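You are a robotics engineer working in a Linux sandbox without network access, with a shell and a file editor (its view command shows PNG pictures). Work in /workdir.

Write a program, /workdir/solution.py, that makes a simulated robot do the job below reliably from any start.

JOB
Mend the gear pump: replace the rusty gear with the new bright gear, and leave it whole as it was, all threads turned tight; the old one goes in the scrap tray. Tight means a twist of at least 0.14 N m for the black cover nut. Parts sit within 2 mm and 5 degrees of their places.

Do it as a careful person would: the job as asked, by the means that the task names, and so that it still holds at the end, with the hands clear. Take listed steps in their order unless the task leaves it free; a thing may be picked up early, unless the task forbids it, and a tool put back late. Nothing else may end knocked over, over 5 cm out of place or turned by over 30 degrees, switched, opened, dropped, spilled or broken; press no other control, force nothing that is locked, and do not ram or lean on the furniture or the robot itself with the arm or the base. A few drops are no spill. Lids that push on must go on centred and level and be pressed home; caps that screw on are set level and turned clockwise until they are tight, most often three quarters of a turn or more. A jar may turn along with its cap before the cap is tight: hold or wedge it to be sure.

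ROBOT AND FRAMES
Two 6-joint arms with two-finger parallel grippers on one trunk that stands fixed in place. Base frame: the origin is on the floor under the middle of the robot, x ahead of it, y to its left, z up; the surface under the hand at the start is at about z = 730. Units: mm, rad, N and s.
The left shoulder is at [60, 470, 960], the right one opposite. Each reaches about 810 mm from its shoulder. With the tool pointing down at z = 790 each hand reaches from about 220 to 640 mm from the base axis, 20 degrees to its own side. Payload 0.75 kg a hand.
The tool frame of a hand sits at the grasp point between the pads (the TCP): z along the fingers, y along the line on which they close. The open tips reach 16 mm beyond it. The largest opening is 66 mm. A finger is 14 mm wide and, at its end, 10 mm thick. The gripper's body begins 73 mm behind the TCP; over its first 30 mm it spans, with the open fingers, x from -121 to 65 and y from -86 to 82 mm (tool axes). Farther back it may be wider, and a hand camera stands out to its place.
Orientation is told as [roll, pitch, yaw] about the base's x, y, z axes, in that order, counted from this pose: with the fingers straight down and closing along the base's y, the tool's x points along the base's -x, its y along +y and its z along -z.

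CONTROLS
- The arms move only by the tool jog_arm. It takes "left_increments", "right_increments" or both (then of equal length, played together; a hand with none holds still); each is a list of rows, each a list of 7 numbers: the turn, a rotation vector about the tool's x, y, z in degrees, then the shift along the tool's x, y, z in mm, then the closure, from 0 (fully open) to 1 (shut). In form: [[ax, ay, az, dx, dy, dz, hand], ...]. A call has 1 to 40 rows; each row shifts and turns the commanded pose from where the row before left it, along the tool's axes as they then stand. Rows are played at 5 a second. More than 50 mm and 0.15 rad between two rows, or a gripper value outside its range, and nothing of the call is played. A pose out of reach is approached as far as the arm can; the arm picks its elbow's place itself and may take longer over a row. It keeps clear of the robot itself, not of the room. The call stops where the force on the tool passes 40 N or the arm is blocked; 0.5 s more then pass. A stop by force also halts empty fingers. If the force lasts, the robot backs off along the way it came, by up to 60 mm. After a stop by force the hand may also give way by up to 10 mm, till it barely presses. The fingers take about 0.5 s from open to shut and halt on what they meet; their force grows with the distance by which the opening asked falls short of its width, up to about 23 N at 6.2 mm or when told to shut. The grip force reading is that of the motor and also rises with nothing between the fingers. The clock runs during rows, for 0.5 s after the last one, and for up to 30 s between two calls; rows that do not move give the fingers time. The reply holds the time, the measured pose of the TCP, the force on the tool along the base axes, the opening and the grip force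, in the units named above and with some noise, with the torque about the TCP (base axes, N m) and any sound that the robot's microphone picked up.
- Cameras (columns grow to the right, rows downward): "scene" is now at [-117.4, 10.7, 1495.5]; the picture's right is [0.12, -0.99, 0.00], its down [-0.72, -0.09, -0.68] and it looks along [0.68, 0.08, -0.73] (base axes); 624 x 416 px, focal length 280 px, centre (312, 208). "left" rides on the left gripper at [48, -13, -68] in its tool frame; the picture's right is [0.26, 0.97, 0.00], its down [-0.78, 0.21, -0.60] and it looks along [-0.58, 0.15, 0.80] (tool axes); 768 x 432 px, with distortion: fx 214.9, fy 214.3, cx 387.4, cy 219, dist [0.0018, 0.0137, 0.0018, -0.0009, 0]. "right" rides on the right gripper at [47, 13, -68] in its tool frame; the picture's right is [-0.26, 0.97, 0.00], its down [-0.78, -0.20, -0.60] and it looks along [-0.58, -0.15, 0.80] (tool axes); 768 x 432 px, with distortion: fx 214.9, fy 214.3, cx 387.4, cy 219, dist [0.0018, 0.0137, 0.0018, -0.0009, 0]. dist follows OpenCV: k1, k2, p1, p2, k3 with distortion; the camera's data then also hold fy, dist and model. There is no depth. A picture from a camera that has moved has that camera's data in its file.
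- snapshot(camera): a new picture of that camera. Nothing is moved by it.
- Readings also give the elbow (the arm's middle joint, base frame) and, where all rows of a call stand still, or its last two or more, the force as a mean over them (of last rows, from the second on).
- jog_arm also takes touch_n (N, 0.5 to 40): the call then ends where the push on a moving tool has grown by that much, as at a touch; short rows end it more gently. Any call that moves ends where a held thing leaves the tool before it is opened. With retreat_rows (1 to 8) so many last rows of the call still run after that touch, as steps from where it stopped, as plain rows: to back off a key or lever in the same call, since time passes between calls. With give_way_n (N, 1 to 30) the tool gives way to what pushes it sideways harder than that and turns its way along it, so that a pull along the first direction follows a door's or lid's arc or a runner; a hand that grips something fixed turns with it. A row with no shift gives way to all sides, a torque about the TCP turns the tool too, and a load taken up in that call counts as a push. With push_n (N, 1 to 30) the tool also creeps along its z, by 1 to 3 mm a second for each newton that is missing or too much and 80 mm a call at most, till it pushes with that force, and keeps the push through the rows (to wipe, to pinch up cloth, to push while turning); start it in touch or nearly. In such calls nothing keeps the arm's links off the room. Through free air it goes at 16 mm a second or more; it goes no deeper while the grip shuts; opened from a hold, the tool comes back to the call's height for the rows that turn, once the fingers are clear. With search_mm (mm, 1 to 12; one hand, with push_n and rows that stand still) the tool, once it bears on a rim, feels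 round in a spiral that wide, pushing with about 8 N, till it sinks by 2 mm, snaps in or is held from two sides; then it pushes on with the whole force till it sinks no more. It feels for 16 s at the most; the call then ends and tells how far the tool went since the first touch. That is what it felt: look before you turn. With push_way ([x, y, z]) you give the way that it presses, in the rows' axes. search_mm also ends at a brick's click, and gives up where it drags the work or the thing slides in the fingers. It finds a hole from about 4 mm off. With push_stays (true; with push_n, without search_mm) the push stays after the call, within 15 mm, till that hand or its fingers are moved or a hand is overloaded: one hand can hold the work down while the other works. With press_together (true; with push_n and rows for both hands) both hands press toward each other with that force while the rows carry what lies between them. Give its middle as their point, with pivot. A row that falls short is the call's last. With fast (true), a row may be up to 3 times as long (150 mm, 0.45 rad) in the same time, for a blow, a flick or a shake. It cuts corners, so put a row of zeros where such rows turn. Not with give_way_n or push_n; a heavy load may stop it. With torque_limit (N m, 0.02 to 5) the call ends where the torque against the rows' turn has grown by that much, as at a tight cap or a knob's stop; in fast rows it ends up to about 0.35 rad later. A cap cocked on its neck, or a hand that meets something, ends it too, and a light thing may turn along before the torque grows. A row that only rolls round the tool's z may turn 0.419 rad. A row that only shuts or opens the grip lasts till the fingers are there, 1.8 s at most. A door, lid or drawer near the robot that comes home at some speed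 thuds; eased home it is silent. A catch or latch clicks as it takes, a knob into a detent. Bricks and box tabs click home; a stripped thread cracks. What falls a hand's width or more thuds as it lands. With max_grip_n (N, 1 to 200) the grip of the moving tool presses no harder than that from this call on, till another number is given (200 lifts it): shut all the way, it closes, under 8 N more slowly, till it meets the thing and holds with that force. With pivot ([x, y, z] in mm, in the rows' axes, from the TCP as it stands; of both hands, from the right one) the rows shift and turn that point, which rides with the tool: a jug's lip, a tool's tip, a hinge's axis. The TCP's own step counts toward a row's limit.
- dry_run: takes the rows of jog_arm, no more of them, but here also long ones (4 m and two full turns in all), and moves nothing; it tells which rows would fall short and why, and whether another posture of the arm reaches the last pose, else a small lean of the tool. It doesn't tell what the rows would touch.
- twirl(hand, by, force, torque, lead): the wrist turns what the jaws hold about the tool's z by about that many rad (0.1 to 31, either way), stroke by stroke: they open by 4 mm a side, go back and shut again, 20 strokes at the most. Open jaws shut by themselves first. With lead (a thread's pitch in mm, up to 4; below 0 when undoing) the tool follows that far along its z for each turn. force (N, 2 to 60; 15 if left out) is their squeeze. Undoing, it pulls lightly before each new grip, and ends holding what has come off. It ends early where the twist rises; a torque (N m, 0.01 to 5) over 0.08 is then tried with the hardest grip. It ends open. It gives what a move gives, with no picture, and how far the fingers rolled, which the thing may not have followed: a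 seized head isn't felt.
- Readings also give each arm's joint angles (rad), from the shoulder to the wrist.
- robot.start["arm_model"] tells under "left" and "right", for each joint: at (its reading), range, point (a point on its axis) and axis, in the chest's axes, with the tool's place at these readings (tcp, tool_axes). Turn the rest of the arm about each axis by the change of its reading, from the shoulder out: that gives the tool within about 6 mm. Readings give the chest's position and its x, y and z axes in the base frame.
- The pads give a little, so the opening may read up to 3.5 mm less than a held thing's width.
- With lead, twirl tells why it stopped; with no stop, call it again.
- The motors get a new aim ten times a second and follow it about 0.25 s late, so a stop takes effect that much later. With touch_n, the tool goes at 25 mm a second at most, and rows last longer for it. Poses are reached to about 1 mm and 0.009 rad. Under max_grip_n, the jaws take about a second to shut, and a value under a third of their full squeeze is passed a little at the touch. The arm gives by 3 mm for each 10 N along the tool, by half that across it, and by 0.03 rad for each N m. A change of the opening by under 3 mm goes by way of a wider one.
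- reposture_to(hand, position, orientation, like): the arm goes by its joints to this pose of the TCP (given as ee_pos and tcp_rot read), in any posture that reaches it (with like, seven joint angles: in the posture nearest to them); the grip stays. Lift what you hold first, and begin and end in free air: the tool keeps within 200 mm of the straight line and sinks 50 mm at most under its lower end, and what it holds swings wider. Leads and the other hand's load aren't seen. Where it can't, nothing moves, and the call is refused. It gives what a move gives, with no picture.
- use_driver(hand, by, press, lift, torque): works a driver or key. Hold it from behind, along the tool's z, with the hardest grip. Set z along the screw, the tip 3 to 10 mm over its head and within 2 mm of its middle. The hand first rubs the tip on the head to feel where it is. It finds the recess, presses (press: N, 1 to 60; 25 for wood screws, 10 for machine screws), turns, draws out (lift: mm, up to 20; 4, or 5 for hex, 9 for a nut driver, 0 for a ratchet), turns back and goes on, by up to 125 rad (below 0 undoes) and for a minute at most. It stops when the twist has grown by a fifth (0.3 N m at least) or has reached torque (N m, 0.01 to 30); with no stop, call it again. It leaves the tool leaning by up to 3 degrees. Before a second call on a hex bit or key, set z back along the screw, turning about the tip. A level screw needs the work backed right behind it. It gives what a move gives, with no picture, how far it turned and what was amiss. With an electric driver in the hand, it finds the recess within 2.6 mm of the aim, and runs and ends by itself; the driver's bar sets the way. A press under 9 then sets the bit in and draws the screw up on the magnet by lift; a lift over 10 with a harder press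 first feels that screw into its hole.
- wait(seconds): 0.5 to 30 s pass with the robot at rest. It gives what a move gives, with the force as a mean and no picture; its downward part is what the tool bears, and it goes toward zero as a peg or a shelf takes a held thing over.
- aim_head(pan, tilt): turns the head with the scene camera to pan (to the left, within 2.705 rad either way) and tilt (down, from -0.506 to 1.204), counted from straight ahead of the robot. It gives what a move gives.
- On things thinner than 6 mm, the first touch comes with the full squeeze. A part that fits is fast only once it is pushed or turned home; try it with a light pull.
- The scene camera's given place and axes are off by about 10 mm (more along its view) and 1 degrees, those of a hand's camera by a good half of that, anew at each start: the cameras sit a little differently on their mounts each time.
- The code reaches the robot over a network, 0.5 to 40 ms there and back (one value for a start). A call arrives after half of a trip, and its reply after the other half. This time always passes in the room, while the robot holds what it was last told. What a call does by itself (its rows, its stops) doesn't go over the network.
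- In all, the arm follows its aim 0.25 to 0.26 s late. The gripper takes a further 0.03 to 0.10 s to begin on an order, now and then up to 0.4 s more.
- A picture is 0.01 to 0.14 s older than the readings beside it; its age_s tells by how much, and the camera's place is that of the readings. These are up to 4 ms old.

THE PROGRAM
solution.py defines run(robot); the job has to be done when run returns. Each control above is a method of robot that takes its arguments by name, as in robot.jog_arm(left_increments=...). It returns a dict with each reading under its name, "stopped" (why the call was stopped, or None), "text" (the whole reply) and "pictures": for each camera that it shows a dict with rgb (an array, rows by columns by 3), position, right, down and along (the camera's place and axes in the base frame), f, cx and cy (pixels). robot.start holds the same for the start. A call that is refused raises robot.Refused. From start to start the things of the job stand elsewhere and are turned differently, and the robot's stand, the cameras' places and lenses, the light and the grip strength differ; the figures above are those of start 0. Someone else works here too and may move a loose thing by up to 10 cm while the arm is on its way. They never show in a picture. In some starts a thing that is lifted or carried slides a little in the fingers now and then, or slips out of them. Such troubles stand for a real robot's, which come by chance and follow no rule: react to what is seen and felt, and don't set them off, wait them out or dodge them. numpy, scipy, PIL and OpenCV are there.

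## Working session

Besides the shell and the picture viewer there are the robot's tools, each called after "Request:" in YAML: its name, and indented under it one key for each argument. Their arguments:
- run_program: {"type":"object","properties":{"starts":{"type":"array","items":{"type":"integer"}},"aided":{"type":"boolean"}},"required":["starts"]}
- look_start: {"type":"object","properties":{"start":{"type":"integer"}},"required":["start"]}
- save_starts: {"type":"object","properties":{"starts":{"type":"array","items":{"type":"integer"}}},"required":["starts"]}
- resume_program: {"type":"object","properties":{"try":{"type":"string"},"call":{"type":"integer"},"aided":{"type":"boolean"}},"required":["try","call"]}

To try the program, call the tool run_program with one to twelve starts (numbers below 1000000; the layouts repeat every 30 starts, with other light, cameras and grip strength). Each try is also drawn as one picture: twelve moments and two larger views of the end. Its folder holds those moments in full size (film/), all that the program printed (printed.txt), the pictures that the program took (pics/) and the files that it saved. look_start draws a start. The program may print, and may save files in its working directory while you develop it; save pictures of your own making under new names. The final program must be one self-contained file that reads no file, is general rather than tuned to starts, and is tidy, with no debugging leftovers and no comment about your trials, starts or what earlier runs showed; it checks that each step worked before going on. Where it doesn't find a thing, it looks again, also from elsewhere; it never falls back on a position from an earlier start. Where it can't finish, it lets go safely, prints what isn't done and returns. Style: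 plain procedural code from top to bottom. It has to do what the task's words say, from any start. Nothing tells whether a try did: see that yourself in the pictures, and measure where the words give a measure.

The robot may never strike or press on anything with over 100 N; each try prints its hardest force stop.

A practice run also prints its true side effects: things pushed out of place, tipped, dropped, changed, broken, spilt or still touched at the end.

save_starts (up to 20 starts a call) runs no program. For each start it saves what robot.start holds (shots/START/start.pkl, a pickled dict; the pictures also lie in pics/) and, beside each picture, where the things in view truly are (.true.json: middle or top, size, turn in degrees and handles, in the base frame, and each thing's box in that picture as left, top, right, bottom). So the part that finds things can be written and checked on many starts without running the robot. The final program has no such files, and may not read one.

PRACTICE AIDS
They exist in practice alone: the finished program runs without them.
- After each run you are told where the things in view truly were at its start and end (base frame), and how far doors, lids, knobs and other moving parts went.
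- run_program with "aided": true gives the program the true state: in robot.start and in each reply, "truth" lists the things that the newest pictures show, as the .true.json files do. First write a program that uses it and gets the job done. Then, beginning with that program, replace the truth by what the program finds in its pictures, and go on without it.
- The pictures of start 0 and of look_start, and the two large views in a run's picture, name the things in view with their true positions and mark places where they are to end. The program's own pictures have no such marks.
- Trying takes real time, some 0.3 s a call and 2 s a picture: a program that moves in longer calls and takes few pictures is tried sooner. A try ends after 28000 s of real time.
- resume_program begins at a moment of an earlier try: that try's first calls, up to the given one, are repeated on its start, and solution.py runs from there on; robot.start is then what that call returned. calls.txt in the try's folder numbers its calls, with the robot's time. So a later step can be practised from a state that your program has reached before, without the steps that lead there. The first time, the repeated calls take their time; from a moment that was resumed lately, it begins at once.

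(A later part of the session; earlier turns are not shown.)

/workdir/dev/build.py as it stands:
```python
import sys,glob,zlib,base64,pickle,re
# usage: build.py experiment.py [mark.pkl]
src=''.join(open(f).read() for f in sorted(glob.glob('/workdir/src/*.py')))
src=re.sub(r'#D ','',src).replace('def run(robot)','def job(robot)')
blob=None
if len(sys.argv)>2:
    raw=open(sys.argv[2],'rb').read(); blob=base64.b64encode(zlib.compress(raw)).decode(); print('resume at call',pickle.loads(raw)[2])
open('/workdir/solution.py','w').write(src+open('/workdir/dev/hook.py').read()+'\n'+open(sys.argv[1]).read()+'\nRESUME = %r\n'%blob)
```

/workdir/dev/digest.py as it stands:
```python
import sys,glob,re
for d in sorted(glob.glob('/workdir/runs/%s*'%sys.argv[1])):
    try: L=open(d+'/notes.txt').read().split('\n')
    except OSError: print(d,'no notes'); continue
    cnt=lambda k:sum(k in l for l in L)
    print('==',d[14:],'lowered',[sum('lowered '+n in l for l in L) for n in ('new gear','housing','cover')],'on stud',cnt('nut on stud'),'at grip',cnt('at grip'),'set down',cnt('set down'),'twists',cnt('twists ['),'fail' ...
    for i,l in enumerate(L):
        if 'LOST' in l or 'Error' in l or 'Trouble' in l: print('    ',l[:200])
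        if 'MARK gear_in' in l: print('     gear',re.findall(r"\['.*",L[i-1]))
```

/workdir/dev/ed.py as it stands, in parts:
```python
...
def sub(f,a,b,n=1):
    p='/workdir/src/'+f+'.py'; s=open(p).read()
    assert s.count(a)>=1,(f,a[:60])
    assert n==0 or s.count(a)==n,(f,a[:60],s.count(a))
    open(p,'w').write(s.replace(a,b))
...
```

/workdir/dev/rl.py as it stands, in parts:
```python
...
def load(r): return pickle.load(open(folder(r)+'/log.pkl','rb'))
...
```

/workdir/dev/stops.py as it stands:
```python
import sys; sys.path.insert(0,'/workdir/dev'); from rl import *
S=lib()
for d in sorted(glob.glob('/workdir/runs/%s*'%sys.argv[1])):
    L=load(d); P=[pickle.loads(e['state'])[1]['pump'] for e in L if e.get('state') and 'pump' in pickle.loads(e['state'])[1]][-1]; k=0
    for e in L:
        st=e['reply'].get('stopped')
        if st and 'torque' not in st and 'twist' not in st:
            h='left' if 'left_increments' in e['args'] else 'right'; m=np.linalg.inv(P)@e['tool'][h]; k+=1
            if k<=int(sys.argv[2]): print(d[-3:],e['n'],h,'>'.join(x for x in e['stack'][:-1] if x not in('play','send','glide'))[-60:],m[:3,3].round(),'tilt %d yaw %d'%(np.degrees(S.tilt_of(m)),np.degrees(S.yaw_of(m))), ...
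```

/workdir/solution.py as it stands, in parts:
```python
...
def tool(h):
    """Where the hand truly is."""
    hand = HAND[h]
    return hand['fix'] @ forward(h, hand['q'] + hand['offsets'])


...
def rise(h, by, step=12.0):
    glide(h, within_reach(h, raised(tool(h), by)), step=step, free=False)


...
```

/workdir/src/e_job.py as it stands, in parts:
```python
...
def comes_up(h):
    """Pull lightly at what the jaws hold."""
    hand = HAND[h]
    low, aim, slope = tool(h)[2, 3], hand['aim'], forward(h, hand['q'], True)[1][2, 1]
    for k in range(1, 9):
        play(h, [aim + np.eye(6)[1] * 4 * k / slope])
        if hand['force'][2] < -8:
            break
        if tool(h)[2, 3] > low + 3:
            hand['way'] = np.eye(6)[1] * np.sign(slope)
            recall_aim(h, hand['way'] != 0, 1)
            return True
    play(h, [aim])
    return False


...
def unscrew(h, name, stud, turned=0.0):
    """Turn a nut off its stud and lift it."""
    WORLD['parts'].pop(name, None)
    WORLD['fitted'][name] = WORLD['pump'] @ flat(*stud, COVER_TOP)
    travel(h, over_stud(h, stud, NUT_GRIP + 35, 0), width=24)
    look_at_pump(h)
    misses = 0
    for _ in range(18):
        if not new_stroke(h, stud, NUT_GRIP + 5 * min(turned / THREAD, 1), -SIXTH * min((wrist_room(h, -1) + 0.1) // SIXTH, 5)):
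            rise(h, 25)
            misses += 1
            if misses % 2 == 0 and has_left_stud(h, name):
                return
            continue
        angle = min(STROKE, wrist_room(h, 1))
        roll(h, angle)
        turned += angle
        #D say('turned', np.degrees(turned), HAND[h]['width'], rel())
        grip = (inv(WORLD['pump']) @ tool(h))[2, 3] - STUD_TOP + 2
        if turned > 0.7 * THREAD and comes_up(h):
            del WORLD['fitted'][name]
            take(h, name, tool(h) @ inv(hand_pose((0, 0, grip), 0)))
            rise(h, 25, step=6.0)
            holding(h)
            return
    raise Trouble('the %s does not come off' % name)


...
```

```bash
cd /workdir; python dev/rl.py 042_start399 883 925 left | cut -c1-200;  python dev/rl.py 042_start399 880 887 left j| cut -c1-200; grep -n "STUD_TOP =\|COVER_TOP =\|STUDS =" src/*.py
```

```text
883 jog_a play 1 P [491.   26.8 846. ] [-10.4   7.  178.5] F [-8.1, 8.0, -0.9] T [-0.11, -0.04, 0.01] w 11.9 33.1   
884 jog_a play 2 P [491.1  26.7 850.8] [-10.4   7.  178.7] F [-9.8, 9.5, -1.4] T [-0.12, -0.12, 0.02] w 11.9 32.4   
885 jog_a play 4 P [490.6  26.6 846. ] [-10.6   6.7 178.3] F [-3.3, 3.3, -1.7] T [0.26, -0.27, -0.02] w 12.9 33.4  stopped in row 3 (left hand): the force on the tool passed its limit at 40 N (the rea
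886 jog_a roll 14 P [490.7  26.7 845.6] [ -9.6   0.7 118.1] F [5.9, -4.4, 5.3] T [0.16, 0.16, -0.05] w 11.9 33.7   ['stops so far: 1, the hardest at 40 N']
887 snap left
888 snap left
889 jog_a play 4 P [493.   28.  863.4] [-11.4   1.3 118.7] F [12.6, -12.1, -0.5] T [0.12, 0.1, -0.03] w 11.9 33.6   ['stops so far: 1, the hardest at 40 N']
890 jog_a play 2 P [493.4  27.6 863.2] [-11.7   1.4 118.6] F [11.6, -11.6, -0.5] T [0.11, 0.14, -0.05] w 11.9 32.9   ['stops so far: 1, the hardest at 40 N']
891 jog_a play 2 P [493.1  26.7 863.3] [-11.9   1.1 118.4] F [7.7, -7.5, -0.6] T [0.01, 0.07, 0.0] w 11.9 32.6   ['stops so far: 1, the hardest at 40 N']
892 jog_a play 2 P [490.8  27.3 857.6] [-11.5   1.  118.3] F [13.0, -11.7, 0.1] T [0.05, 0.13, -0.02] w 11.9 33.0   ['stops so far: 1, the hardest at 40 N']
893 jog_a play 2 P [491.8  27.6 859.2] [-11.7   0.8 118.5] F [-3.2, 3.9, -3.0] T [-0.14, -0.07, 0.02] w 11.9 33.4   ['stops so far: 1, the hardest at 40 N']
894 jog_a play 2 P [492.1  25.5 863.1] [-12.2   0.9 118.5] F [-4.5, 6.1, -3.4] T [-0.12, -0.1, 0.01] w 11.9 33.0   ['stops so far: 1, the hardest at 40 N']
895 jog_a play 2 P [491.3  26.3 857. ] [-12.    0.8 117.8] F [8.9, -8.1, -0.6] T [0.08, 0.06, 0.02] w 11.9 33.2   ['stops so far: 1, the hardest at 40 N']
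896 jog_a play 2 P [493.2  28.4 857.5] [-11.8   1.3 118.2] F [-2.1, 1.7, -3.6] T [-0.08, -0.13, 0.01] w 11.9 32.9   ['stops so far: 1, the hardest at 40 N']
897 jog_a play 2 P [492.3  27.5 857.5] [-11.8   1.3 118.4] F [0.9, -1.5, -2.1] T [0.0, -0.01, -0.01] w 11.9 32.8   ['stops so far: 1, the hardest at 40 N']
898 jog_a play 2 P [493.1  26.7 858.3] [-12.3   1.5 118.4] F [9.7, -8.2, -0.3] T [0.13, 0.11, -0.03] w 11.9 32.7   ['stops so far: 1, the hardest at 40 N']
899 jog_a play 2 P [492.   27.  853.5] [-11.1   1.1 118.5] F [-11.6, 11.2, -0.7] T [-0.12, -0.12, 0.01] w 11.9 33.4   ['stops so far: 1, the hardest at 40 N']
900 jog_a play 2 P [493.2  27.2 852.1] [-11.1   0.8 118.6] F [-11.2, 11.3, 0.4] T [-0.11, -0.05, -0.02] w 11.9 32.7   ['stops so far: 1, the hardest at 40 N']
901 jog_a play 2 P [492.5  26.7 850.2] [-10.7   0.5 118.5] F [-6.8, 7.2, 0.1] T [-0.04, -0.03, 0.03] w 11.9 33.1   ['stops so far: 1, the hardest at 40 N']
902 jog_a play 2 P [492.7  26.4 850.3] [-10.8   0.6 118.3] F [0.7, -1.1, 0.9] T [0.13, 0.16, 0.0] w 11.9 32.4   ['stops so far: 1, the hardest at 40 N']
903 jog_a play 2 P [492.5  26.7 846.9] [-10.8   0.6 118.3] F [2.8, -2.6, 2.2] T [0.11, 0.11, -0.01] w 11.9 32.9   ['stops so far: 1, the hardest at 40 N']
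904 jog_a play 2 P [491.8  25.7 845.7] [-10.5   0.5 118.4] F [-10.0, 10.2, 3.5] T [-0.13, -0.12, -0.02] w 11.9 33.1   ['stops so far: 1, the hardest at 40 N']
905 jog_a play 2 P [491.5  25.4 845.7] [-10.5   0.6 118.3] F [-4.8, 2.8, 5.8] T [0.08, 0.0, 0.04] w 11.9 32.9   ['stops so far: 1, the hardest at 40 N']
906 jog_a play 2 P [491.8  25.1 845.8] [-10.6   0.7 118.2] F [-5.6, 2.8, 10.9] T [0.1, 0.04, 0.02] w 11.9 33.4   ['stops so far: 1, the hardest at 40 N']
907 jog_a play 1 P [491.2  25.7 845.3] [-10.3   0.6 118.3] F [-9.5, 9.5, -1.0] T [-0.11, -0.1, 0.01] w 11.9 33.3   ['stops so far: 1, the hardest at 40 N']
908 jog_a roll 27 P [490.2  24.9 845.3] [-11.2   7.5 178.3] F [-8.2, 9.5, -0.7] T [-0.16, -0.09, 0.04] w 11.9 33.3 {'torque_limit': 0.15}  ['stops so far: 1, the hardest at 40 N']
909 jog_a play 1 P [490.   25.1 845.3] [-11.1   7.4 178.1] F [3.4, -3.4, 0.3] T [0.04, 0.02, 0.0] w 11.9 33.2   ['stops so far: 1, the hardest at 40 N']
910 jog_a play 2 P [491.3  23.8 852.1] [-11.6   7.9 178.1] F [4.1, -5.1, 0.2] T [0.13, 0.14, -0.05] w 11.9 32.5   ['stops so far: 1, the hardest at 40 N']
911 jog_a play 4 P [490.1  25.5 852. ] [-11.9   8.1 178.4] F [13.2, -12.3, 0.1] T [0.07, 0.14, 0.0] w 11.9 33.0   ['stops so far: 1, the hardest at 40 N']
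912 jog_a roll 14 P [489.7  24.8 852.9] [-11.2   0.9 117.2] F [10.7, -9.9, 0.4] T [0.07, 0.18, -0.04] w 11.9 33.0   ['stops so far: 1, the hardest at 40 N']
913 snap left
914 snap left
915 jog_a play 3 P [489.   27.2 851.2] [-11.1  -0.5 118. ] F [10.1, -9.0, 0.0] T [-0.04, 0.05, -0.04] w 11.9 32.8   ['stops so far: 1, the hardest at 40 N']
916 jog_a play 2 P [489.   27.3 847.2] [ -9.7  -1.  117.6] F [-11.1, 10.7, -1.3] T [-0.06, -0.12, 0.02] w 11.9 33.3   ['stops so far: 1, the hardest at 40 N']
917 jog_a play 2 P [489.   25.5 847. ] [-10.1  -0.8 117.5] F [-6.3, 5.1, 1.2] T [0.13, 0.13, -0.02] w 11.9 33.2   ['stops so far: 1, the hardest at 40 N']
918 jog_a play 2 P [491.2  26.2 845.6] [ -9.8  -1.2 118.2] F [-12.1, 11.6, 0.3] T [-0.09, -0.15, 0.03] w 12.0 33.0   ['stops so far: 1, the hardest at 40 N']
919 jog_a play 2 P [491.2  26.2 845. ] [ -9.8  -1.2 118.2] F [2.3, 0.7, 6.7] T [0.15, 0.1, -0.02] w 11.9 33.1   ['stops so far: 1, the hardest at 40 N']
920 jog_a play 1 P [491.2  26.2 845. ] [ -9.8  -1.2 118.1] F [4.7, -3.7, 7.6] T [0.1, 0.19, 0.02] w 11.9 33.1   ['stops so far: 1, the hardest at 40 N']
921 jog_a roll 27 P [491.   26.6 844.4] [-11.8   5.1 178.4] F [-4.9, 5.4, 0.5] T [-0.02, -0.06, -0.03] w 11.9 32.5 {'torque_limit': 0.15}  ['stops so far: 1, the hardest at 40 N']
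922 jog_a play 1 P [490.6  26.1 844.3] [-11.6   5.3 178.3] F [1.7, -0.6, 4.0] T [0.04, -0.03, 0.0] w 11.9 33.2   ['stops so far: 1, the hardest at 40 N']
923 jog_a play 2 P [490.6  26.1 844.3] [-11.6   5.3 178.3] F [0.8, -0.4, -1.1] T [-0.07, 0.03, 0.0] w 11.9 32.4   ['stops so far: 1, the hardest at 40 N']
924 jog_a play 2 P [490.7  26.  844.4] [-11.7   5.4 178.2] F [9.9, -9.0, 4.4] T [0.18, 0.25, -0.02] w 11.9 33.1   ['stops so far: 1, the hardest at 40 N']
925 jog_a play 2 P [490.7  26.  845. ] [-11.7   5.4 178.2] F [0.1, 0.6, -4.1] T [-0.1, -0.05, 0.01] w 11.9 33.0   ['stops so far: 1, the hardest at 40 N']
880 ['trim', 'play'] 2 q [0.76 1.05 0.57 0.07 1.41 2.92] dq [ 0.  6. -7. -4.  6.  0.] lag before [-1.  8. -8. -2. -2.  4.]
881 ['slacken', 'play'] 1 q [0.76 1.05 0.56 0.07 1.41 2.92] dq [ 0.  1. -3.  0.  3.  0.] lag before [-1.  8. -2.  1. -5.  4.]
882 ['start_nut', 'roll'] 27 q [ 0.77  1.06  0.55  0.06  1.42 -2.31] dq [    2.     9.   -18.    -3.    14. -5225.] lag before [  0. -11.   5.   0.  -6.   0.]
883 ['slacken', 'play'] 1 q [ 0.77  1.06  0.55  0.06  1.43 -2.31] dq [ 0. -2. -1.  0.  4. -2.] lag before [ -2. -20.  23.   3. -20. -11.]
884 ['comes_up', 'play'] 2 q [ 0.77  1.06  0.53  0.06  1.45 -2.31] dq [  0.   2. -20.   0.  19.   2.] lag before [  0. -18.   3.   0.  -7.   2.]
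885 ['glide', 'play'] 4 q [ 0.77  1.06  0.55  0.06  1.43 -2.31] dq [  2.  -2.  20.  -4. -18.  -4.] lag before [  0. -45.  23.   0. -26.   0.]
886 ['start_nut', 'roll'] 14 q [0.77 1.06 0.55 0.07 1.43 2.92] dq [  -2.    0.    1.    6.   -1. 5227.] lag before [0. 0. 0. 0. 0. 0.]
887 snap left
src/b_see.py:350:COVER_TOP = 43.7
src/b_see.py:352:STUD_TOP = 54.0
src/b_see.py:353:STUDS = np.array([(0.0, 45.5), (-17.5, -43.5), (17.5, -43.5)])
```

```bash
cd /workdir; sed -n 215,262p runs/042_start399/notes.txt | cut -c1-200; sed -n 1,80p dev/hook.py
```

```text
882: first turn [ 16.45 -42.5   67.51 -10.62   7.06 179.55] [ 6.6 -6.2  7.3] 12.0
887: load third nut 0.65 [-0.63  0.07 -0.61] [-0.63  0.67 17.41]
888: pump view left 0.94
888:    seen [-0.03 -0.73  0.13 -0.06  0.23 -0.07] [ 2.5   0.35 -0.23 -5.22 -1.83 -2.31] [475.51  69.32 777.01   0.     0.    -0.02]
906: nut on stud [ 0.84 -1.71 51.41] [-5.6  2.8 10.9]
908: first turn [ 15.38 -44.13  68.31 -11.32   7.46 179.23] [-8.2  9.5 -0.7] 11.9
913: load third nut 0.8 [-1.16  0.07  0.3 ] [-0.96  0.69 15.84]
914: pump view left 0.95
914:    seen [-0.26 -0.58 -0.12 -0.01  0.29 -0.13] [ 2.5   0.35 -0.23 -5.22 -1.83 -2.31] [475.51  69.32 777.01   0.     0.    -0.02]
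919: nut on stud [-0.08  0.21 52.14] [2.3 0.7 6.7]
921: first turn [ 16.22 -42.51  67.36 -11.92   5.04 179.35] [-4.9  5.4  0.5] 11.9
931: load third nut 0.85 [ 0.44 -0.22 -0.09] [-0.66  0.7  16.56]
932: pump view left 0.94
932:    seen [ 0.09 -0.18 -0.27  0.1   0.17 -0.31] [ 2.5   0.35 -0.23 -5.22 -1.83 -2.31] [475.51  69.32 777.01   0.     0.    -0.02]
940: nut on stud [-0.75  0.56 50.79] [-13.4  11.4   3.8]
942: first turn [ 15.15 -42.23  68.79 -10.39   5.37 179.3 ] [ 4.9 -6.5  2. ] 12.0
950: load third nut 0.85 [ 0.1   0.13 -0.22] [ 0.76  0.83 17.21]
951: pump view left 0.83
951:    seen [ 0.79 -1.08 -0.62 -0.05  0.08 -0.16] [ 2.5   0.35 -0.23 -5.22 -1.83 -2.31] [475.51  69.32 777.01   0.     0.    -0.02]
962: nut on stud [ 0.94 -1.75 51.91] [ 7.5 -6.1  9.8]
964: first turn [ 13.79 -42.49  66.78  -9.66   4.67 179.62] [-5.8  5.2  5.3] 12.0
969: load third nut 0.85 [-0.37  0.24  0.17] [ 0.58  1.   16.71]
970: pump view left 0.95
970:    seen [-0.41 -0.23 -1.27  0.12  0.31 -0.34] [ 2.5   0.35 -0.23 -5.22 -1.83 -2.31] [475.51  69.32 777.01   0.     0.    -0.02]
975: nut on stud [ 0.33  0.24 52.58] [ 2.4 -1.   3.4]
977: first turn [ 15.69 -42.44  68.24 -10.98   5.02 179.29] [-3.1  3.   1.4] 12.0
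986: load third nut 0.85 [ 0.6  -0.14 -0.32] [-0.24  0.73 16.23]
997: load third nut 0.85 [ 0.25 -0.11 -0.1 ] [-0.3   0.71 16.28]
997: set down third nut [ 1.17 -0.25  1.74] 0.25 [-123.85  250.22  -29.24   -1.83   -0.37    1.05]
1002: sight third nut [(1.0, array([-123.84,  248.61,  -41.86]), 1, 0), (1.0, array([-123.85,  248.62,  -41.84]), 2, 0)] ['[-123, 249, -42] y-149 t0']
1004: sight third nut [(1.0, array([-123.59,  249.2 ,  -41.79]), 0, 0), (1.0, array([-123.61,  249.2 ,  -41.76]), 1, 0)] ['[-123, 249, -42] y-149 t0']
1013: at grip third nut [ 0.48 -0.14  0.31 -0.14  0.24 -0.14] [-124.09  249.33  -29.57    0.14   -0.24    1.85]
1016: load third nut 0.85 [-0.28  0.2   0.02] [-0.56  0.51 17.28]
1018: load third nut 0.85 [-0.25  0.07 -0.09] [-0.67  0.58 17.44]
1021: load third nut 0.85 [-0.56  0.37 -0.01] [-0.55  0.58 17.13]
1022: pump view left 0.86
1022:    seen [-0.12 -0.14 -0.9   0.09  0.26 -0.46] [ 2.5   0.35 -0.23 -5.22 -1.83 -2.31] [475.51  69.32 777.01   0.     0.    -0.02]
1031: nut on stud [-0.26  0.2  51.34] [-8.8  8.   4.5]
1033: first turn [  15.93  -42.02   69.29    9.48   -6.62 -179.6 ] [-1.5 -0.4 -0.3] 11.9
1039: load third nut 0.85 [-0.39  0.17  0.14] [-0.2   0.76 17.48]
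1040: pump view left 0.86
1040:    seen [ 1.27 -0.86 -0.45  0.09  0.06 -0.47] [ 2.5   0.35 -0.23 -5.22 -1.83 -2.31] [475.51  69.32 777.01   0.     0.    -0.02]
1049: nut on stud [ 0.5   0.07 52.08] [-11.1   9.2   4.2]
1051: first turn [ 16.07 -42.05  66.12  -9.35   6.46 179.25] [-8.7  7.3 -2.6] 12.9
1060: run down 599.6 12.9 [  16.23  -41.63   66.06    9.51   -9.47 -179.21] 0.0
1063: regrip [ 0.62 -0.75  2.62]
1069: run down 899.08 12.4 [  16.54  -41.39   70.01    9.94   -9.67 -179.08] 0.01
1075: regrip [ 1.08 -0.94  4.84]

# ---- development hook
import pickle, zlib, base64, traceback, time as _time, copy
np.set_printoptions(precision=2, suppress=True, linewidth=200)
LOG = []; COUNT = [0]; NOTES = []
_call = call
def call(name, **args):
    reply = _call(name, **args); COUNT[0] += 1
    r = {k: v for k, v in reply.items() if k != 'pictures'}
    if reply.get('pictures'):
        r['pictures'] = {c: {k: (cv2.imencode('.jpg', np.asarray(v), [cv2.IMWRITE_JPEG_QUALITY, 97, cv2.IMWRITE_JPEG_SAMPLING_FACTOR, cv2.IMWRITE_JPEG_SAMPLING_FACTOR_444])[1] if k == 'rgb' else v) for k, v in p.items()} for c, p in reply['pictures'].items()}
    LOG.append(dict(n=COUNT[0], name=name, args=args, reply=r, stack=[f.name for f in traceback.extract_stack()[-8:-1]],
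                    state=pickle.dumps(({h: {k: v for k, v in d.items() if k != 'views'} for h, d in HAND.items()}, {k: v for k, v in WORLD.items() if k != 'bench'})) if name == 'snapshot' else None,
                    aim={h: HAND[h].get('aim') for h in HAND}, tool={h: tool(h) for h in HAND}))
    return reply
def say(*a):
    NOTES.append('%d: ' % COUNT[0] + ' '.join(str(np.round(x, 2)) if isinstance(x, (float, np.floating)) else str(x) for x in a))
def mark(name):
    pickle.dump((HAND, WORLD, COUNT[0]), open('mark_%s.pkl' % name, 'wb')); say('MARK', name)
def restore(robot, blob):
    hands, world, COUNT[0] = pickle.loads(zlib.decompress(base64.b64decode(blob)))
    LINK['robot'] = robot; WORLD.clear(); WORLD.update(world)
    for h in HAND: HAND[h].clear(); HAND[h].update(hands[h])
    note(robot.start)
def run(robot):
    t0 = _time.process_time()
    try:
        if RESUME: restore(robot, RESUME)
        LOG.append(dict(n=0,name='start',args={},reply={'truth':robot.start.get('truth')},stack=[],state=None)); truth('x')
        main(robot)
    except Exception:
        say(traceback.format_exc()); print(traceback.format_exc()[-600:])
    finally:
        pickle.dump(LOG, open('log.pkl', 'wb')); open('notes.txt', 'w').write('\n'.join(NOTES) + '\n')
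        print('calls', COUNT[0], 'cpu', round(_time.process_time() - t0))
U=np.array([1,1,1,57.3,57.3,57.3])
def rel(h='left'):
    m=inv(WORLD['pump'])@tool(h); return np.r_[m[:3,3],np.degrees(Rot.from_matrix(m[:3,:3]@DOWN).as_rotvec())]
def truth(name):
    key={'new gear':'bright gear','old gear':'rusty gear','cover':'pump cover'}.get(name,name.split()[-1])
    for e in LOG[::-1]:
        if e['reply'].get('truth'):
            t=e['reply']['truth']; t=t['things'] if isinstance(t,dict) else t
            for x in t:
                if x['name'].endswith('gear housing') and 'P' not in TRUE: TRUE['P']=np.array(x['centre'])-(0,0,14.7)
            return ['%s y%d t%d'%((np.array(x['centre'])-TRUE.get('P',0)).round().astype(int).tolist(),x.get('yaw'),x.get('tilt',0)) for x in t if 'centre' in x and x['name'].endswith(key)]
TRUE={}
```

```bash
cd /workdir; cat > dev/pulls.py <<'E'
import sys,glob,numpy as np
sys.path.insert(0,'dev'); import rl
out=[]
for d in sorted(sum([glob.glob('/workdir/runs/%s*'%a) for a in sys.argv[1:]],[])):
    try: L=[e for e in rl.load(d) if 'left_ft_force' in e['reply']]
    except OSError: continue
    i=0
    while i<len(L):
        if 'comes_up' in L[i]['stack']:
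            j=i
            while 'comes_up' in L[j]['stack']: j+=1
            z0=L[i-1]['tool']['left'][2,3]
            zs=[round(e['tool']['left'][2,3]-z0,1) for e in L[i:j]]; fs=[e['reply']['left_ft_force'][2] for e in L[i:j]]
            up='rise' in L[j]['stack']
            nx=L[j]
            out.append((d[14:],L[i]['n'],L[i]['stack'][-3],up,zs,fs,round(nx['tool']['left'][2,3]-z0,1),nx['reply']['left_ft_force'][2],bool(nx['reply']['stopped'])))
            i=j
        i+=1
held=[o for o in out if not o[3]]; up=[o for o in out if o[3]]
print(len(held),len(up))
print('held max rise',np.percentile([max(o[4]) for o in held],[50,90,99,100]),'steps',np.bincount([len(o[4])-1 for o in held]))
print('up steps',np.bincount([len(o[4]) for o in up]),'force',np.percentile([o[5][-1] for o in up],[0,5,50,95]))
for o in up:
    if o[6]<8 or o[7]<-8 or o[8]: print(*o)
E
python dev/pulls.py 041 042 039
```

```text
264 105
held max rise [0.3 1.  1.7 2.9] steps [ 0 24 43 54 53 41 34 10  5]
up steps [ 0  8 10  4 30 20 28  5] force [-4.2  -3.48 -1.6   0.2 ]
042_start332 235 comes_up True [np.float64(0.9), np.float64(0.9), np.float64(3.2)] [-0.1, -1.5, 0.2] 7.1 -4.8 False
042_start339 237 comes_up True [np.float64(0.1), np.float64(0.0), np.float64(0.3), np.float64(3.2)] [-4.2, 2.8, 2.4, 1.4] 10.4 1.3 True
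042_start399 884 comes_up True [np.float64(4.8)] [-1.4] -0.0 -1.7 True
042_start399 910 comes_up True [np.float64(6.8)] [0.2] 6.7 0.1 False
042_start399 966 comes_up True [np.float64(5.3)] [1.0] 4.4 -1.0 False
```

```bash
cd /workdir; python - <<'E'
import sys; sys.path.insert(0,'dev')
from ed import *
sub('src/e_job.py','''    """Pull lightly at what the jaws hold."""''','''    """Pull lightly at what the jaws hold. The joints' play alone can pass for some millimetres of rise."""''',1)
sub('src/e_job.py','for k in range(1, 9):','for k in range(1, 13):',1)
sub('src/e_job.py','if tool(h)[2, 3] > low + 3:','if tool(h)[2, 3] > low + 10:',1)
sub('src/e_job.py','rise(h, 25, step=6.0)','rise(h, 15, step=6.0)',1)
E
cat dev/ed.py; grep -n "def comes_up" -A16 src/e_job.py; python dev/build.py dev/full.py; python -m pyflakes solution.py | head
```

```text
import re
def sub(f,a,b,n=1):
    p='/workdir/src/'+f+'.py'; s=open(p).read()
    assert s.count(a)>=1,(f,a[:60])
    assert n==0 or s.count(a)==n,(f,a[:60],s.count(a))
    open(p,'w').write(s.replace(a,b))
def fun(f,name,new):
    """replace a whole top-level function"""
    p='/workdir/src/'+f+'.py'; s=open(p).read()
    m=re.search(r'^def %s\(.*?(?=^\S|\Z)'%name,s,re.S|re.M) and re.search(r'^def %s\([^\n]*\n(?:[ \t][^\n]*\n|\n)*'%name,s+'\n',re.M)
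    assert m,name
    open(p,'w').write(s[:m.start()]+(new.strip('\n')+'\n\n\n' if new.strip() else '')+s[m.end():])
21:def comes_up(h):
22-    """Pull lightly at what the jaws hold."""
23-    hand = HAND[h]
24-    low, aim, slope = tool(h)[2, 3], hand['aim'], forward(h, hand['q'], True)[1][2, 1]
25-    for k in range(1, 9):
26-        play(h, [aim + np.eye(6)[1] * 4 * k / slope])
27-        if hand['force'][2] < -8:
28-            break
29-        if tool(h)[2, 3] > low + 3:
30-            hand['way'] = np.eye(6)[1] * np.sign(slope)
31-            recall_aim(h, hand['way'] != 0, 1)
32-            return True
33-    play(h, [aim])
34-    return False
35-
36-
37-def new_stroke(h, stud, height, angle):Traceback (most recent call last):
  File "<stdin>", line 3, in <module>
  File "/workdir/dev/ed.py", line 3, in sub
    p='/workdir/src/'+f+'.py'; s=open(p).read()
                                 ~~~~^^^
FileNotFoundError: [Errno 2] No such file or directory: '/workdir/src/src/e_job.py.py'
python3.13: No module named pyflakes
```

```bash
cd /workdir; python - <<'E'
import sys; sys.path.insert(0,'dev')
from ed import *
sub('e_job','''    """Pull lightly at what the jaws hold."""''','''    """Pull lightly at what the jaws hold. The joints' play alone can pass for some millimetres of rise."""''',1)
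sub('e_job','for k in range(1, 9):','for k in range(1, 13):',1)
sub('e_job','if tool(h)[2, 3] > low + 3:','if tool(h)[2, 3] > low + 10:',1)
sub('e_job','rise(h, 25, step=6.0)','rise(h, 15, step=6.0)',1)
E
grep -n "def comes_up" -A16 src/e_job.py; python dev/build.py dev/full.py; python -c "import ast;ast.parse(open('solution.py').read())"; cat dev/e23.py | head -40
```

```text
21:def comes_up(h):
22-    """Pull lightly at what the jaws hold. The joints' play alone can pass for some millimetres of rise."""
23-    hand = HAND[h]
24-    low, aim, slope = tool(h)[2, 3], hand['aim'], forward(h, hand['q'], True)[1][2, 1]
25-    for k in range(1, 13):
26-        play(h, [aim + np.eye(6)[1] * 4 * k / slope])
27-        if hand['force'][2] < -8:
28-            break
29-        if tool(h)[2, 3] > low + 10:
30-            hand['way'] = np.eye(6)[1] * np.sign(slope)
31-            recall_aim(h, hand['way'] != 0, 1)
32-            return True
33-    play(h, [aim])
34-    return False
35-
36-
37-def new_stroke(h, stud, height, angle):
def main(robot):
    set_up(robot); get_ready(); find_new_gear(); pump = WORLD['pump']
    seats = {'housing': pump, 'cover': raised(pump, HOUSING_TOP)}
    WORLD['fitted'].update(seats, **{name: pump @ flat(*stud, COVER_TOP) for name, stud in zip(NUTS, STUDS)})
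    for name, stud in zip(NUTS, STUDS):
        unscrew('left', name, stud); park(name, grips(name))
    take_off('cover'); take_off('housing'); mark('open')
    def pull(name, by):
        look_round('left', name, VIEWS); a = truth(name)
        ways = drags('left', name)
        if not ways: return say('RESULT no ways', name)
        w = min(ways, key=lambda w: norm(w[2] - by)); drag('left', name, *w[1:])
        look_round('left', name, VIEWS); say('RESULT', name, w[2], a, truth(name))
    pull('cover', (30, -5, 0)); pull('cover', (-30, 0, 0)); pull('first nut', (0, 30, 0)); pull('new gear', (30, 0, 0)); pull('housing', (0, -30, 0))
    for mover, other in (('housing', 'cover'), ('cover', 'housing')):
        look_round('left', mover, VIEWS); part = WORLD['parts'][mover]; o = WORLD['parts'][other]
        by = np.r_[(o[:3, 3] - part[:3, 3])[:2], 0]; by[1] -= np.sign(by[1]) * 57
        tip = put(part, (*SHAFTS[1], 14) if mover == 'housing' else (0, 0, 15.6))
        drag('left', mover, hand_pose(tip + (0, 0, 16), 0), by); say('RESULT pushed together', truth(mover), truth(other))
        get_hold(mover, grips(mover)); say('RESULT got', truth(mover), truth(other)); set_down('left')
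    clear_hands()
```

Request:
run_program:
  starts: [429,459,489,367,359,350,340,341,342,343]
  aided: true

```text
start 429: the simulator could not run this start; take another

start 459: the simulator could not run this start; take another

start 489: the simulator could not run this start; take another

start 367: the simulator could not run this start; take another

start 359: the simulator could not run this start; take another

start 350: the simulator could not run this start; take another

start 340: the simulator could not run this start; take another

start 341: the simulator could not run this start; take another

start 342: the simulator could not run this start; take another

start 343: the simulator could not run this start; take another
```

```bash
cd /workdir; df -h /workdir /tmp; du -sh runs /tmp 2>/dev/null; ls runs | tail -5; free -g; ps aux --sort=-%cpu | head -8; ls -la solution.py; python -c "
import importlib.util as u
s=u.spec_from_file_location('s','solution.py'); m=u.module_from_spec(s); s.loader.exec_module(m); print(m.run)"
```

```text
Filesystem      Size  Used Avail Use% Mounted on
/dev/vda        252G  8.0G   74G  10% /
/dev/vda        252G  8.0G   74G  10% /
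6.4G	runs
24M	/tmp
042_start339
042_start363
042_start364
042_start369
042_start399
               total        used        free      shared  buff/cache   available
Mem:               3           0           3           0           0           3
Swap:              0           0           0
USER       PID %CPU %MEM    VSZ   RSS TTY      STAT START   TIME COMMAND
root      3992  1.2  0.0      0     0 ?        I    20:42   1:04 [kdamond.0]
root         1  0.9  0.3  69000 14312 ?        S<Ll 16:19   3:16 /process_api --firecracker-init --addr 0.0.0.0:2024 --max-ws-buffer-size 32768 --block-local-connections --log-vsock-port 5002 --control-vsock-port 5001 --listen-vsock-port 2024 --tcp-readiness-only --auth-required
root      4073  0.0  0.0      0     0 ?        I    21:01   0:02 [kworker/0:2-cgroup_free]
root      4484  0.0  0.0      0     0 ?        I    21:35   0:00 [kworker/1:1-cgroup_free]
root      4500  0.0  0.0      0     0 ?        I    21:46   0:00 [kworker/1:2-cgroup_pidlist_destroy]
root        15  0.0  0.0      0     0 ?        I    16:19   0:04 [rcu_preempt]
-rw-r--r-- 1 agent agent 98057 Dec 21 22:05 solution.py
<function run at 0x7f117542c540>
```

Request:
run_program:
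  starts: [519,344]
  aided: true

```text
start 519: the program ran to its end; ended at 1511 s after 983 calls; force stops 1, the hardest at 40 N; side effects: none; picture: runs/044_start519/film.png
truly, at the start (base frame, mm): bright gear middle [500.0, -129.0, 764.0], turned -77.0 degrees; blue gear housing middle [475.0, 70.0, 792.0], turned -90.0 degrees; gold pump cover middle [475.0, 70.0, 814.0], turned -90.0 degrees; black cover nut middle [475.0, 116.0, 827.0], turned -90.0 degrees; scrap tray top [312.0, -56.0, 734.0], turned -96.0 degrees; scrap tray middle [312.0, -56.0, 744.0], turned -96.0 degrees; forged piston middle [365.0, -341.0, 791.0], turned -90.0 degrees; gear carton middle [500.0, -129.0, 740.0], turned -77.0 degrees; yellow nut driver middle [545.0, 230.0, 804.0], turned -90.0 degrees; red pin button middle [365.0, -447.0, 747.0], turned 90.0 degrees; black guide plate middle [343.0, 478.0, 764.0], turned -90.0 degrees; steel wrist pin middle [365.0, -495.0, 769.0], turned 90.0 degrees
truly, at the end (base frame, mm): blue gear housing middle [475.0, 70.0, 792.0], turned -90.0 degrees; gold pump cover middle [475.0, 70.0, 814.0], turned -90.0 degrees; black cover nut middle [475.0, 116.0, 827.0], turned 133.0 degrees; black cover nut middle [458.0, 27.0, 827.0], turned 176.0 degrees; black cover nut middle [492.0, 27.0, 827.0], turned 133.0 degrees; rusty gear middle [311.0, -57.0, 748.0], turned -7.0 degrees; scrap tray top [312.0, -56.0, 734.0], turned -96.0 degrees; forged piston middle [365.0, -341.0, 791.0], turned -90.0 degrees; black guide plate middle [343.0, 478.0, 764.0], turned -90.0 degrees; red pin button middle [365.0, -447.0, 747.0], turned 90.0 degrees; steel wrist pin middle [365.0, -495.0, 769.0], turned 90.0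 degrees; rocker stud middle [335.0, 538.0, 761.0], turned 90.0 degrees; rocker stud middle [335.0, 574.0, 761.0], turned 90.0 degrees; silver spring retainer middle [335.0, 615.0, 758.0], turned 90.0 degrees; yellow nut driver middle [545.0, 230.0, 804.0], turned -90.0 degrees; scrap tray middle [312.0, -56.0, 744.0], turned -96.0 degrees
The first nut stands 0.28 N m, as read at the wrist.
The second nut stands 0.28 N m, as read at the wrist.
The third nut stands 0.26 N m, as read at the wrist.
The pump is mended.
calls 983 cpu 165

start 344: the program ran to its end; ended at 1390 s after 880 calls; force stops 0; side effects: none; picture: runs/044_start344/film.png
truly, at the start (base frame, mm): bright gear middle [417.0, -117.0, 764.0], turned -56.0 degrees; blue gear housing middle [425.0, 120.0, 792.0], turned -90.0 degrees; gold pump cover middle [425.0, 120.0, 814.0], turned -90.0 degrees; black cover nut middle [425.0, 166.0, 827.0], turned -90.0 degrees; black cover nut middle [407.0, 77.0, 827.0], turned -90.0 degrees; black cover nut middle [442.0, 77.0, 827.0], turned -90.0 degrees; scrap tray top [326.0, 6.0, 734.0], turned 111.0 degrees; yellow nut driver middle [495.0, 280.0, 804.0], turned -90.0 degrees; scrap tray middle [326.0, 6.0, 744.0], turned 111.0 degrees; gear carton middle [417.0, -117.0, 740.0], turned -56.0 degrees; gear pump leaflet middle [643.0, 159.0, 863.0], turned -88.0 degrees; forged piston middle [315.0, -291.0, 791.0], turned -90.0 degrees; black guide plate middle [293.0, 528.0, 764.0], turned -90.0 degrees; rocker stud middle [285.0, 588.0, 761.0], turned 90.0 degrees; rocker stud middle [285.0, 624.0, 761.0], turned 90.0 degrees
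truly, at the end (base frame, mm): blue gear housing middle [425.0, 120.0, 792.0], turned -90.0 degrees; gold pump cover middle [425.0, 120.0, 814.0], turned -90.0 degrees; black cover nut middle [425.0, 166.0, 827.0], turned 137.0 degrees; black cover nut middle [408.0, 77.0, 827.0], turned 117.0 degrees; black cover nut middle [442.0, 77.0, 827.0], turned 132.0 degrees; rusty gear middle [328.0, 5.0, 748.0], turned 10.0 degrees; scrap tray top [327.0, 6.0, 734.0], turned 111.0 degrees; forged piston middle [315.0, -291.0, 791.0], turned -90.0 degrees; steel wrist pin middle [315.0, -445.0, 769.0], turned 90.0 degrees; red pin button middle [315.0, -397.0, 747.0], turned 90.0 degrees; black guide plate middle [293.0, 528.0, 764.0], turned -90.0 degrees; yellow nut driver middle [495.0, 280.0, 804.0], turned -90.0 degrees; rocker stud middle [285.0, 588.0, 761.0], turned 90.0 degrees; rocker stud middle [285.0, 624.0, 761.0], turned 90.0 degrees; silver spring retainer middle [285.0, 665.0, 758.0], turned 90.0 degrees; gear carton middle [417.0, -117.0, 740.0], turned -56.0 degrees
The first nut stands 0.26 N m, as read at the wrist.
The second nut stands 0.27 N m, as read at the wrist.
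The third nut stands 0.29 N m, as read at the wrist.
The pump is mended.
calls 880 cpu 149
```

```bash
cd /workdir; python dev/digest.py 044; python dev/stops.py 044 6 | cut -c1-260; python dev/pulls.py 044
```

```text
== 044_start344 lowered [1, 1, 1] on stud 3 at grip 10 set down 8 twists 6 fail 0 regrip 0 blind 0 noload 0
     gear ["['[0, 16, 15] y-91 t0', '[0, -16, 15] y-72 t0']"]
== 044_start519 lowered [1, 2, 1] on stud 4 at grip 10 set down 8 twists 6 fail 0 regrip 10 blind 0 noload 0
     gear ["['[0, 16, 15] y-90 t0', '[0, -16, 15] y108 t0']"]
519 699 left job>mend>succeeds>fit_nut>start_nut>roll [ 2. 47. 69.] tilt 1 yaw 20 [-4.7, 4.1, -0.7] stopped in row 12 (left hand): the force
18 7
held max rise [0.5  1.23 1.47 1.5 ] steps [0 3 1 3 5 4 2]
up steps [0 0 0 0 1 0 3 2 1] force [-3.5  -3.32 -2.   -0.46]
```

```bash
cd /workdir; python dev/rl.py 044_start519 675 722 left | cut -c1-330; awk -F: '$1>660 && $1<760' runs/044_start519/notes.txt | cut -c1-200
```

```text
675 jog_a play 2 P [356.  319.9 761.3] [-0.1 -0.3 -0.2] F [1.3, -0.7, 3.2] T [0.04, 0.11, 0.0] w 24.4 0.1   
676 jog_a play 2 P [355.3 320.8 758. ] [ 0.2 -0.1 -0.2] F [-1.3, 0.6, 3.1] T [0.02, 0.13, 0.01] w 24.4 0.0   
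677 jog_a play 2 P [355.2 320.7 755.7] [ 0.1 -0.1 -0.2] F [-2.2, 0.5, 2.2] T [0.07, 0.14, -0.02] w 24.4 0.2   
678 jog_a play 2 P [357.  319.9 752.7] [-0.1 -0.6  0.2] F [-1.9, 1.5, 3.0] T [0.09, 0.2, -0.01] w 24.4 0.1   
679 jog_a play 2 P [356.9 320.  749.7] [-0.1 -0.6  0.2] F [-1.3, 1.0, 2.1] T [0.05, 0.14, -0.01] w 24.4 0.1   
680 jog_a play 2 P [357.4 319.7 747.4] [-0.2 -0.8  0.2] F [-0.2, 0.1, 3.5] T [0.06, 0.18, -0.04] w 24.4 0.1   
681 jog_a play 2 P [357.2 319.8 747.1] [-0.2 -0.7  0.2] F [-0.4, 0.4, 3.2] T [0.05, 0.13, -0.03] w 24.4 0.0   
682 jog_a play 1 P [357.4 319.4 747.1] [-0.3 -0.8  0.1] F [-0.6, -0.1, -0.3] T [0.02, 0.06, -0.05] w 24.4 0.0   
683 jog_a play 3 P [357.2 319.  747.1] [-0.4 -0.7  0.1] F [0.2, -0.7, -1.2] T [0.0, 0.02, -0.01] w 11.8 33.2   
684 snap left
685 jog_a play 6 P [358.1 320.  760.6] [-0.2 -0.7  0.2] F [0.3, 0.1, -4.9] T [-0.05, -0.13, 0.03] w 11.8 32.9   
686 snap left
687 jog_a play 15 P [478.9 114.1 869.7] [ 0.1 -0.   0.3] F [-8.0, 7.6, -1.8] T [-0.07, -0.17, -0.04] w 11.8 33.1   
688 jog_a roll 6 P [479.6 113.5 870.3] [ -0.2  -0.  124.1] F [2.3, -0.7, 0.6] T [0.0, 0.03, -0.03] w 11.8 32.4   
689 snap left
690 snap left
691 jog_a play 4 P [479.  117.2 857.5] [  0.4  -1.1 124.5] F [2.4, -1.9, 2.6] T [0.07, 0.12, -0.01] w 11.8 32.3   
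692 jog_a play 2 P [478.5 116.8 855.9] [  0.4  -1.4 124.3] F [0.2, 1.2, 1.6] T [0.02, 0.1, 0.01] w 11.8 33.8   
693 jog_a play 2 P [477.1 115.1 853.7] [  0.5  -1.5 124.1] F [0.0, 0.6, 2.7] T [0.07, 0.16, -0.02] w 11.8 32.4   
694 jog_a play 2 P [476.6 115.5 849.6] [  0.4  -1.4 124. ] F [3.3, -2.4, 1.5] T [0.07, 0.13, 0.0] w 11.8 33.0   
695 jog_a play 2 P [476.5 115.6 849. ] [  0.4  -1.4 124.3] F [-2.2, 1.5, 1.6] T [0.07, 0.09, -0.05] w 11.8 33.6   
696 jog_a play 2 P [478.7 116.6 846.3] [  0.2  -1.4 124.5] F [0.8, -0.3, 2.9] T [0.13, 0.14, 0.02] w 11.8 32.9   
697 jog_a play 2 P [478.9 116.4 845.1] [  0.   -1.3 124.5] F [5.7, -4.0, 11.7] T [0.16, 0.15, -0.07] w 11.8 33.3   
698 jog_a play 1 P [478.9 116.4 845.1] [  0.   -1.3 124.5] F [-1.2, 1.2, 4.4] T [-0.05, -0.03, -0.01] w 11.8 32.8   
699 jog_a roll 27 P [479.3 116.9 845.3] [ 0.9 -0.9 19.9] F [-4.7, 4.1, -0.7] T [-0.05, -0.14, -0.01] w 11.8 33.0 {'torque_limit': 0.15} stopped in row 12 (left hand): the force on the tool passed its limit at 40 N (the readings are from after the stop); the commanded pose is now the measured one ['stops so far: 1, the hardest at
700 jog_a play 1 P [479.3 116.9 845.3] [ 0.9 -0.9 20.3] F [-0.7, 0.7, -2.0] T [0.02, -0.01, -0.03] w 11.8 32.6   ['stops so far: 1, the hardest at 40 N']
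701 jog_a play 2 P [478.9 116.5 845.3] [ 0.8 -0.8 20.1] F [7.9, -4.8, -1.0] T [0.02, 0.16, 0.0] w 11.8 33.2   ['stops so far: 1, the hardest at 40 N']
702 jog_a play 2 P [478.8 116.3 845.8] [ 0.6 -0.7 20.2] F [8.5, -6.3, 0.0] T [0.12, 0.13, 0.02] w 11.8 33.1   ['stops so far: 1, the hardest at 40 N']
703 jog_a play 2 P [479.3 115.8 849.2] [ 0.3 -0.9 20.1] F [1.6, -1.4, -2.5] T [-0.04, 0.0, 0.01] w 11.8 33.1   ['stops so far: 1, the hardest at 40 N']
704 jog_a play 2 P [480.6 114.7 856.8] [-0.4 -1.5 20.1] F [9.7, -8.0, -0.6] T [0.06, 0.12, 0.0] w 11.8 32.7   ['stops so far: 1, the hardest at 40 N']
705 jog_a play 4 P [480.2 115.  867.7] [-0.5 -1.5 20.1] F [3.0, -2.2, -2.7] T [-0.02, -0.02, 0.02] w 11.8 33.6   ['stops so far: 1, the hardest at 40 N']
706 jog_a roll 5 P [481.7 114.2 871.8] [ -2.2  -0.7 123.8] F [-3.2, 1.9, -3.3] T [-0.06, -0.11, 0.04] w 11.8 33.0   ['stops so far: 1, the hardest at 40 N']
707 snap left
708 snap left
709 jog_a play 4 P [477.3 114.6 854. ] [  0.4  -1.4 124.1] F [-7.9, 6.8, 0.0] T [-0.13, -0.12, 0.04] w 11.8 32.7   ['stops so far: 1, the hardest at 40 N']
710 jog_a play 2 P [477.  116.3 851.9] [  1.1  -1.9 123.9] F [-9.2, 8.0, -0.4] T [-0.11, -0.1, 0.04] w 11.8 32.7   ['stops so far: 1, the hardest at 40 N']
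711 jog_a play 2 P [477.8 116.1 849.7] [  1.   -2.  123.7] F [-8.8, 7.6, -0.4] T [0.03, 0.11, -0.01] w 11.8 33.1   ['stops so far: 1, the hardest at 40 N']
712 jog_a play 2 P [478.3 115.7 849.7] [  0.8  -2.  123.7] F [-5.6, 4.5, 0.7] T [0.09, 0.12, 0.01] w 11.8 33.0   ['stops so far: 1, the hardest at 40 N']
713 jog_a play 2 P [477.8 116.6 845.1] [  1.3  -2.2 123.6] F [-4.4, 4.3, -1.2] T [-0.08, 0.08, 0.03] w 11.9 32.9   ['stops so far: 1, the hardest at 40 N']
714 jog_a play 2 P [477.8 116.6 845.1] [  1.3  -2.2 123.3] F [-7.9, 8.4, 2.5] T [0.02, 0.12, 0.05] w 11.8 33.0   ['stops so far: 1, the hardest at 40 N']
715 jog_a play 2 P [477.4 116.  845.1] [  1.5  -2.  123.6] F [-11.7, 11.5, 6.5] T [-0.01, -0.15, -0.02] w 11.8 32.3   ['stops so far: 1, the hardest at 40 N']
716 jog_a play 1 P [478.3 116.3 845.7] [  1.3  -1.9 123.7] F [2.4, -2.1, 8.2] T [0.19, 0.2, 0.01] w 11.8 33.1   ['stops so far: 1, the hardest at 40 N']
717 jog_a roll 27 P [477.4 115.6 844.6] [  -0.4    3.  -175.5] F [-3.3, 2.6, -1.3] T [-0.19, -0.12, 0.05] w 11.9 32.8 {'torque_limit': 0.15}  ['stops so far: 1, the hardest at 40 N']
718 jog_a play 1 P [477.4 115.6 844.6] [  -0.4    3.  -175.5] F [2.7, 0.3, 4.3] T [0.04, 0.18, -0.06] w 11.9 32.7   ['stops so far: 1, the hardest at 40 N']
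719 jog_a play 2 P [478.  116.5 844. ] [  -0.4    3.  -175.3] F [3.4, -1.7, -1.3] T [-0.15, -0.06, -0.01] w 11.9 32.8   ['stops so far: 1, the hardest at 40 N']
720 jog_a play 2 P [478.  116.5 844. ] [  -0.4    3.  -175.3] F [6.7, -5.3, 1.1] T [-0.06, 0.14, -0.02] w 11.9 33.4   ['stops so far: 1, the hardest at 40 N']
721 jog_a play 2 P [478.2 116.3 845.1] [  -0.3    2.8 -175.3] F [2.5, -2.1, -5.3] T [-0.24, -0.09, -0.04] w 11.9 32.8   ['stops so far: 1, the hardest at 40 N']
722 jog_a play 2 P [477.5 115.9 844.2] [  -0.5    2.5 -175.2] F [8.8, -8.7, -3.4] T [-0.05, 0.18, 0.01] w 11.9 32.5   ['stops so far: 1, the hardest at 40 N']
661: lowered cover (0, 0, 0) [ 1.08  0.17  0.88 -0.64 -0.64 -0.06] [ 8.8 -8.   2.7]
662: load cover 0.73 [-0.01  0.63  0.08] [ 2.65 -0.14 17.43]
663:    height 0.7 ['[0, 0, 37] y-90 t1']
667: sight cover [(0.79, array([ 1.12, -0.36, 36.25]), -1, 0), (0.73, array([ 1.15, -0.32, 36.18]), 179, 0)] ['[0, 0, 37] y-90 t0']
667: MARK cover_on
669: sight first nut [(1.0, array([-122.97,  248.22,  -41.98]), 0, 0), (1.0, array([-122.99,  248.22,  -41.94]), 0, 0)] ['[-124, 248, -42] y31 t0', '[-159, 249, -42] y31 t0', '[-88, 251, -42] y31 t0']
671: sight first nut [(1.0, array([-123.41,  248.  ,  -42.27]), 0, 0), (1.0, array([-123.43,  248.  ,  -42.24]), 0, 0)] ['[-124, 248, -42] y31 t0', '[-159, 249, -42] y31 t0', '[-88, 251, -42] y31 t0']
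681: at grip first nut [-0.    0.08 -0.77  0.17  0.74 -0.17] [-123.4   247.93  -29.01   -0.17   -0.74    1.01]
684: load first nut 0.9 [ 0.06 -0.28 -0.07] [ 0.14  0.26 18.95]
686: load first nut 0.9 [ 0.09 -0.16 -0.06] [-0.16  0.34 19.34]
689: load first nut 0.85 [-0.52  0.35 -0.09] [ 0.19  0.31 18.8 ]
690: pump view left 0.7
690:    seen [ 0.11 -1.01  0.65 -0.09  0.16 -0.19] [ 2.3   0.41 -0.34 -5.21 -1.82 -2.4 ] [476.94  70.1  776.09   0.     0.    -0.01]
697: nut on stud [ 1.33  0.83 50.21] [ 5.7 -4.  11.7]
699: first turn [ 1.64 46.84 69.25  0.9  -0.89 20.71] [-4.7  4.1 -0.7] 11.8
707: load first nut 0.9 [-0.28  0.42 -0.13] [ 0.77  0.33 18.55]
708: pump view left 0.8
708:    seen [-0.47 -0.93  0.07 -0.11  0.34 -0.03] [ 2.3   0.41 -0.34 -5.21 -1.82 -2.4 ] [476.94  70.1  776.09   0.     0.    -0.01]
715: nut on stud [-0.2   0.21 50.43] [-11.7  11.5   6.5]
717: first turn [  -0.2    45.47   68.46   -0.43    2.95 -174.67] [-3.3  2.6 -1.3] 11.9
730: run down 599.43 12.2 [  -0.07   46.46   67.4    -0.03    0.15 -172.98] -0.03
737: run down 899.03 12.0 [   0.44   46.03   68.52    0.16   -0.03 -172.58] 0.02
741: run down 1198.51 12.2 [   1.9    46.51   67.23    0.21    0.03 -171.85] 0.0
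745: run down 1498.11 12.1 [  -0.3    46.16   64.43   -0.4     0.26 -171.63] 0.04
749: run down 1797.94 12.1 [   0.59   46.18   64.11    0.09    0.15 -171.51] 0.05
753: run down 2097.43 12.0 [   1.38   46.7    64.63    0.22   -0.09 -170.75] 0.03
```

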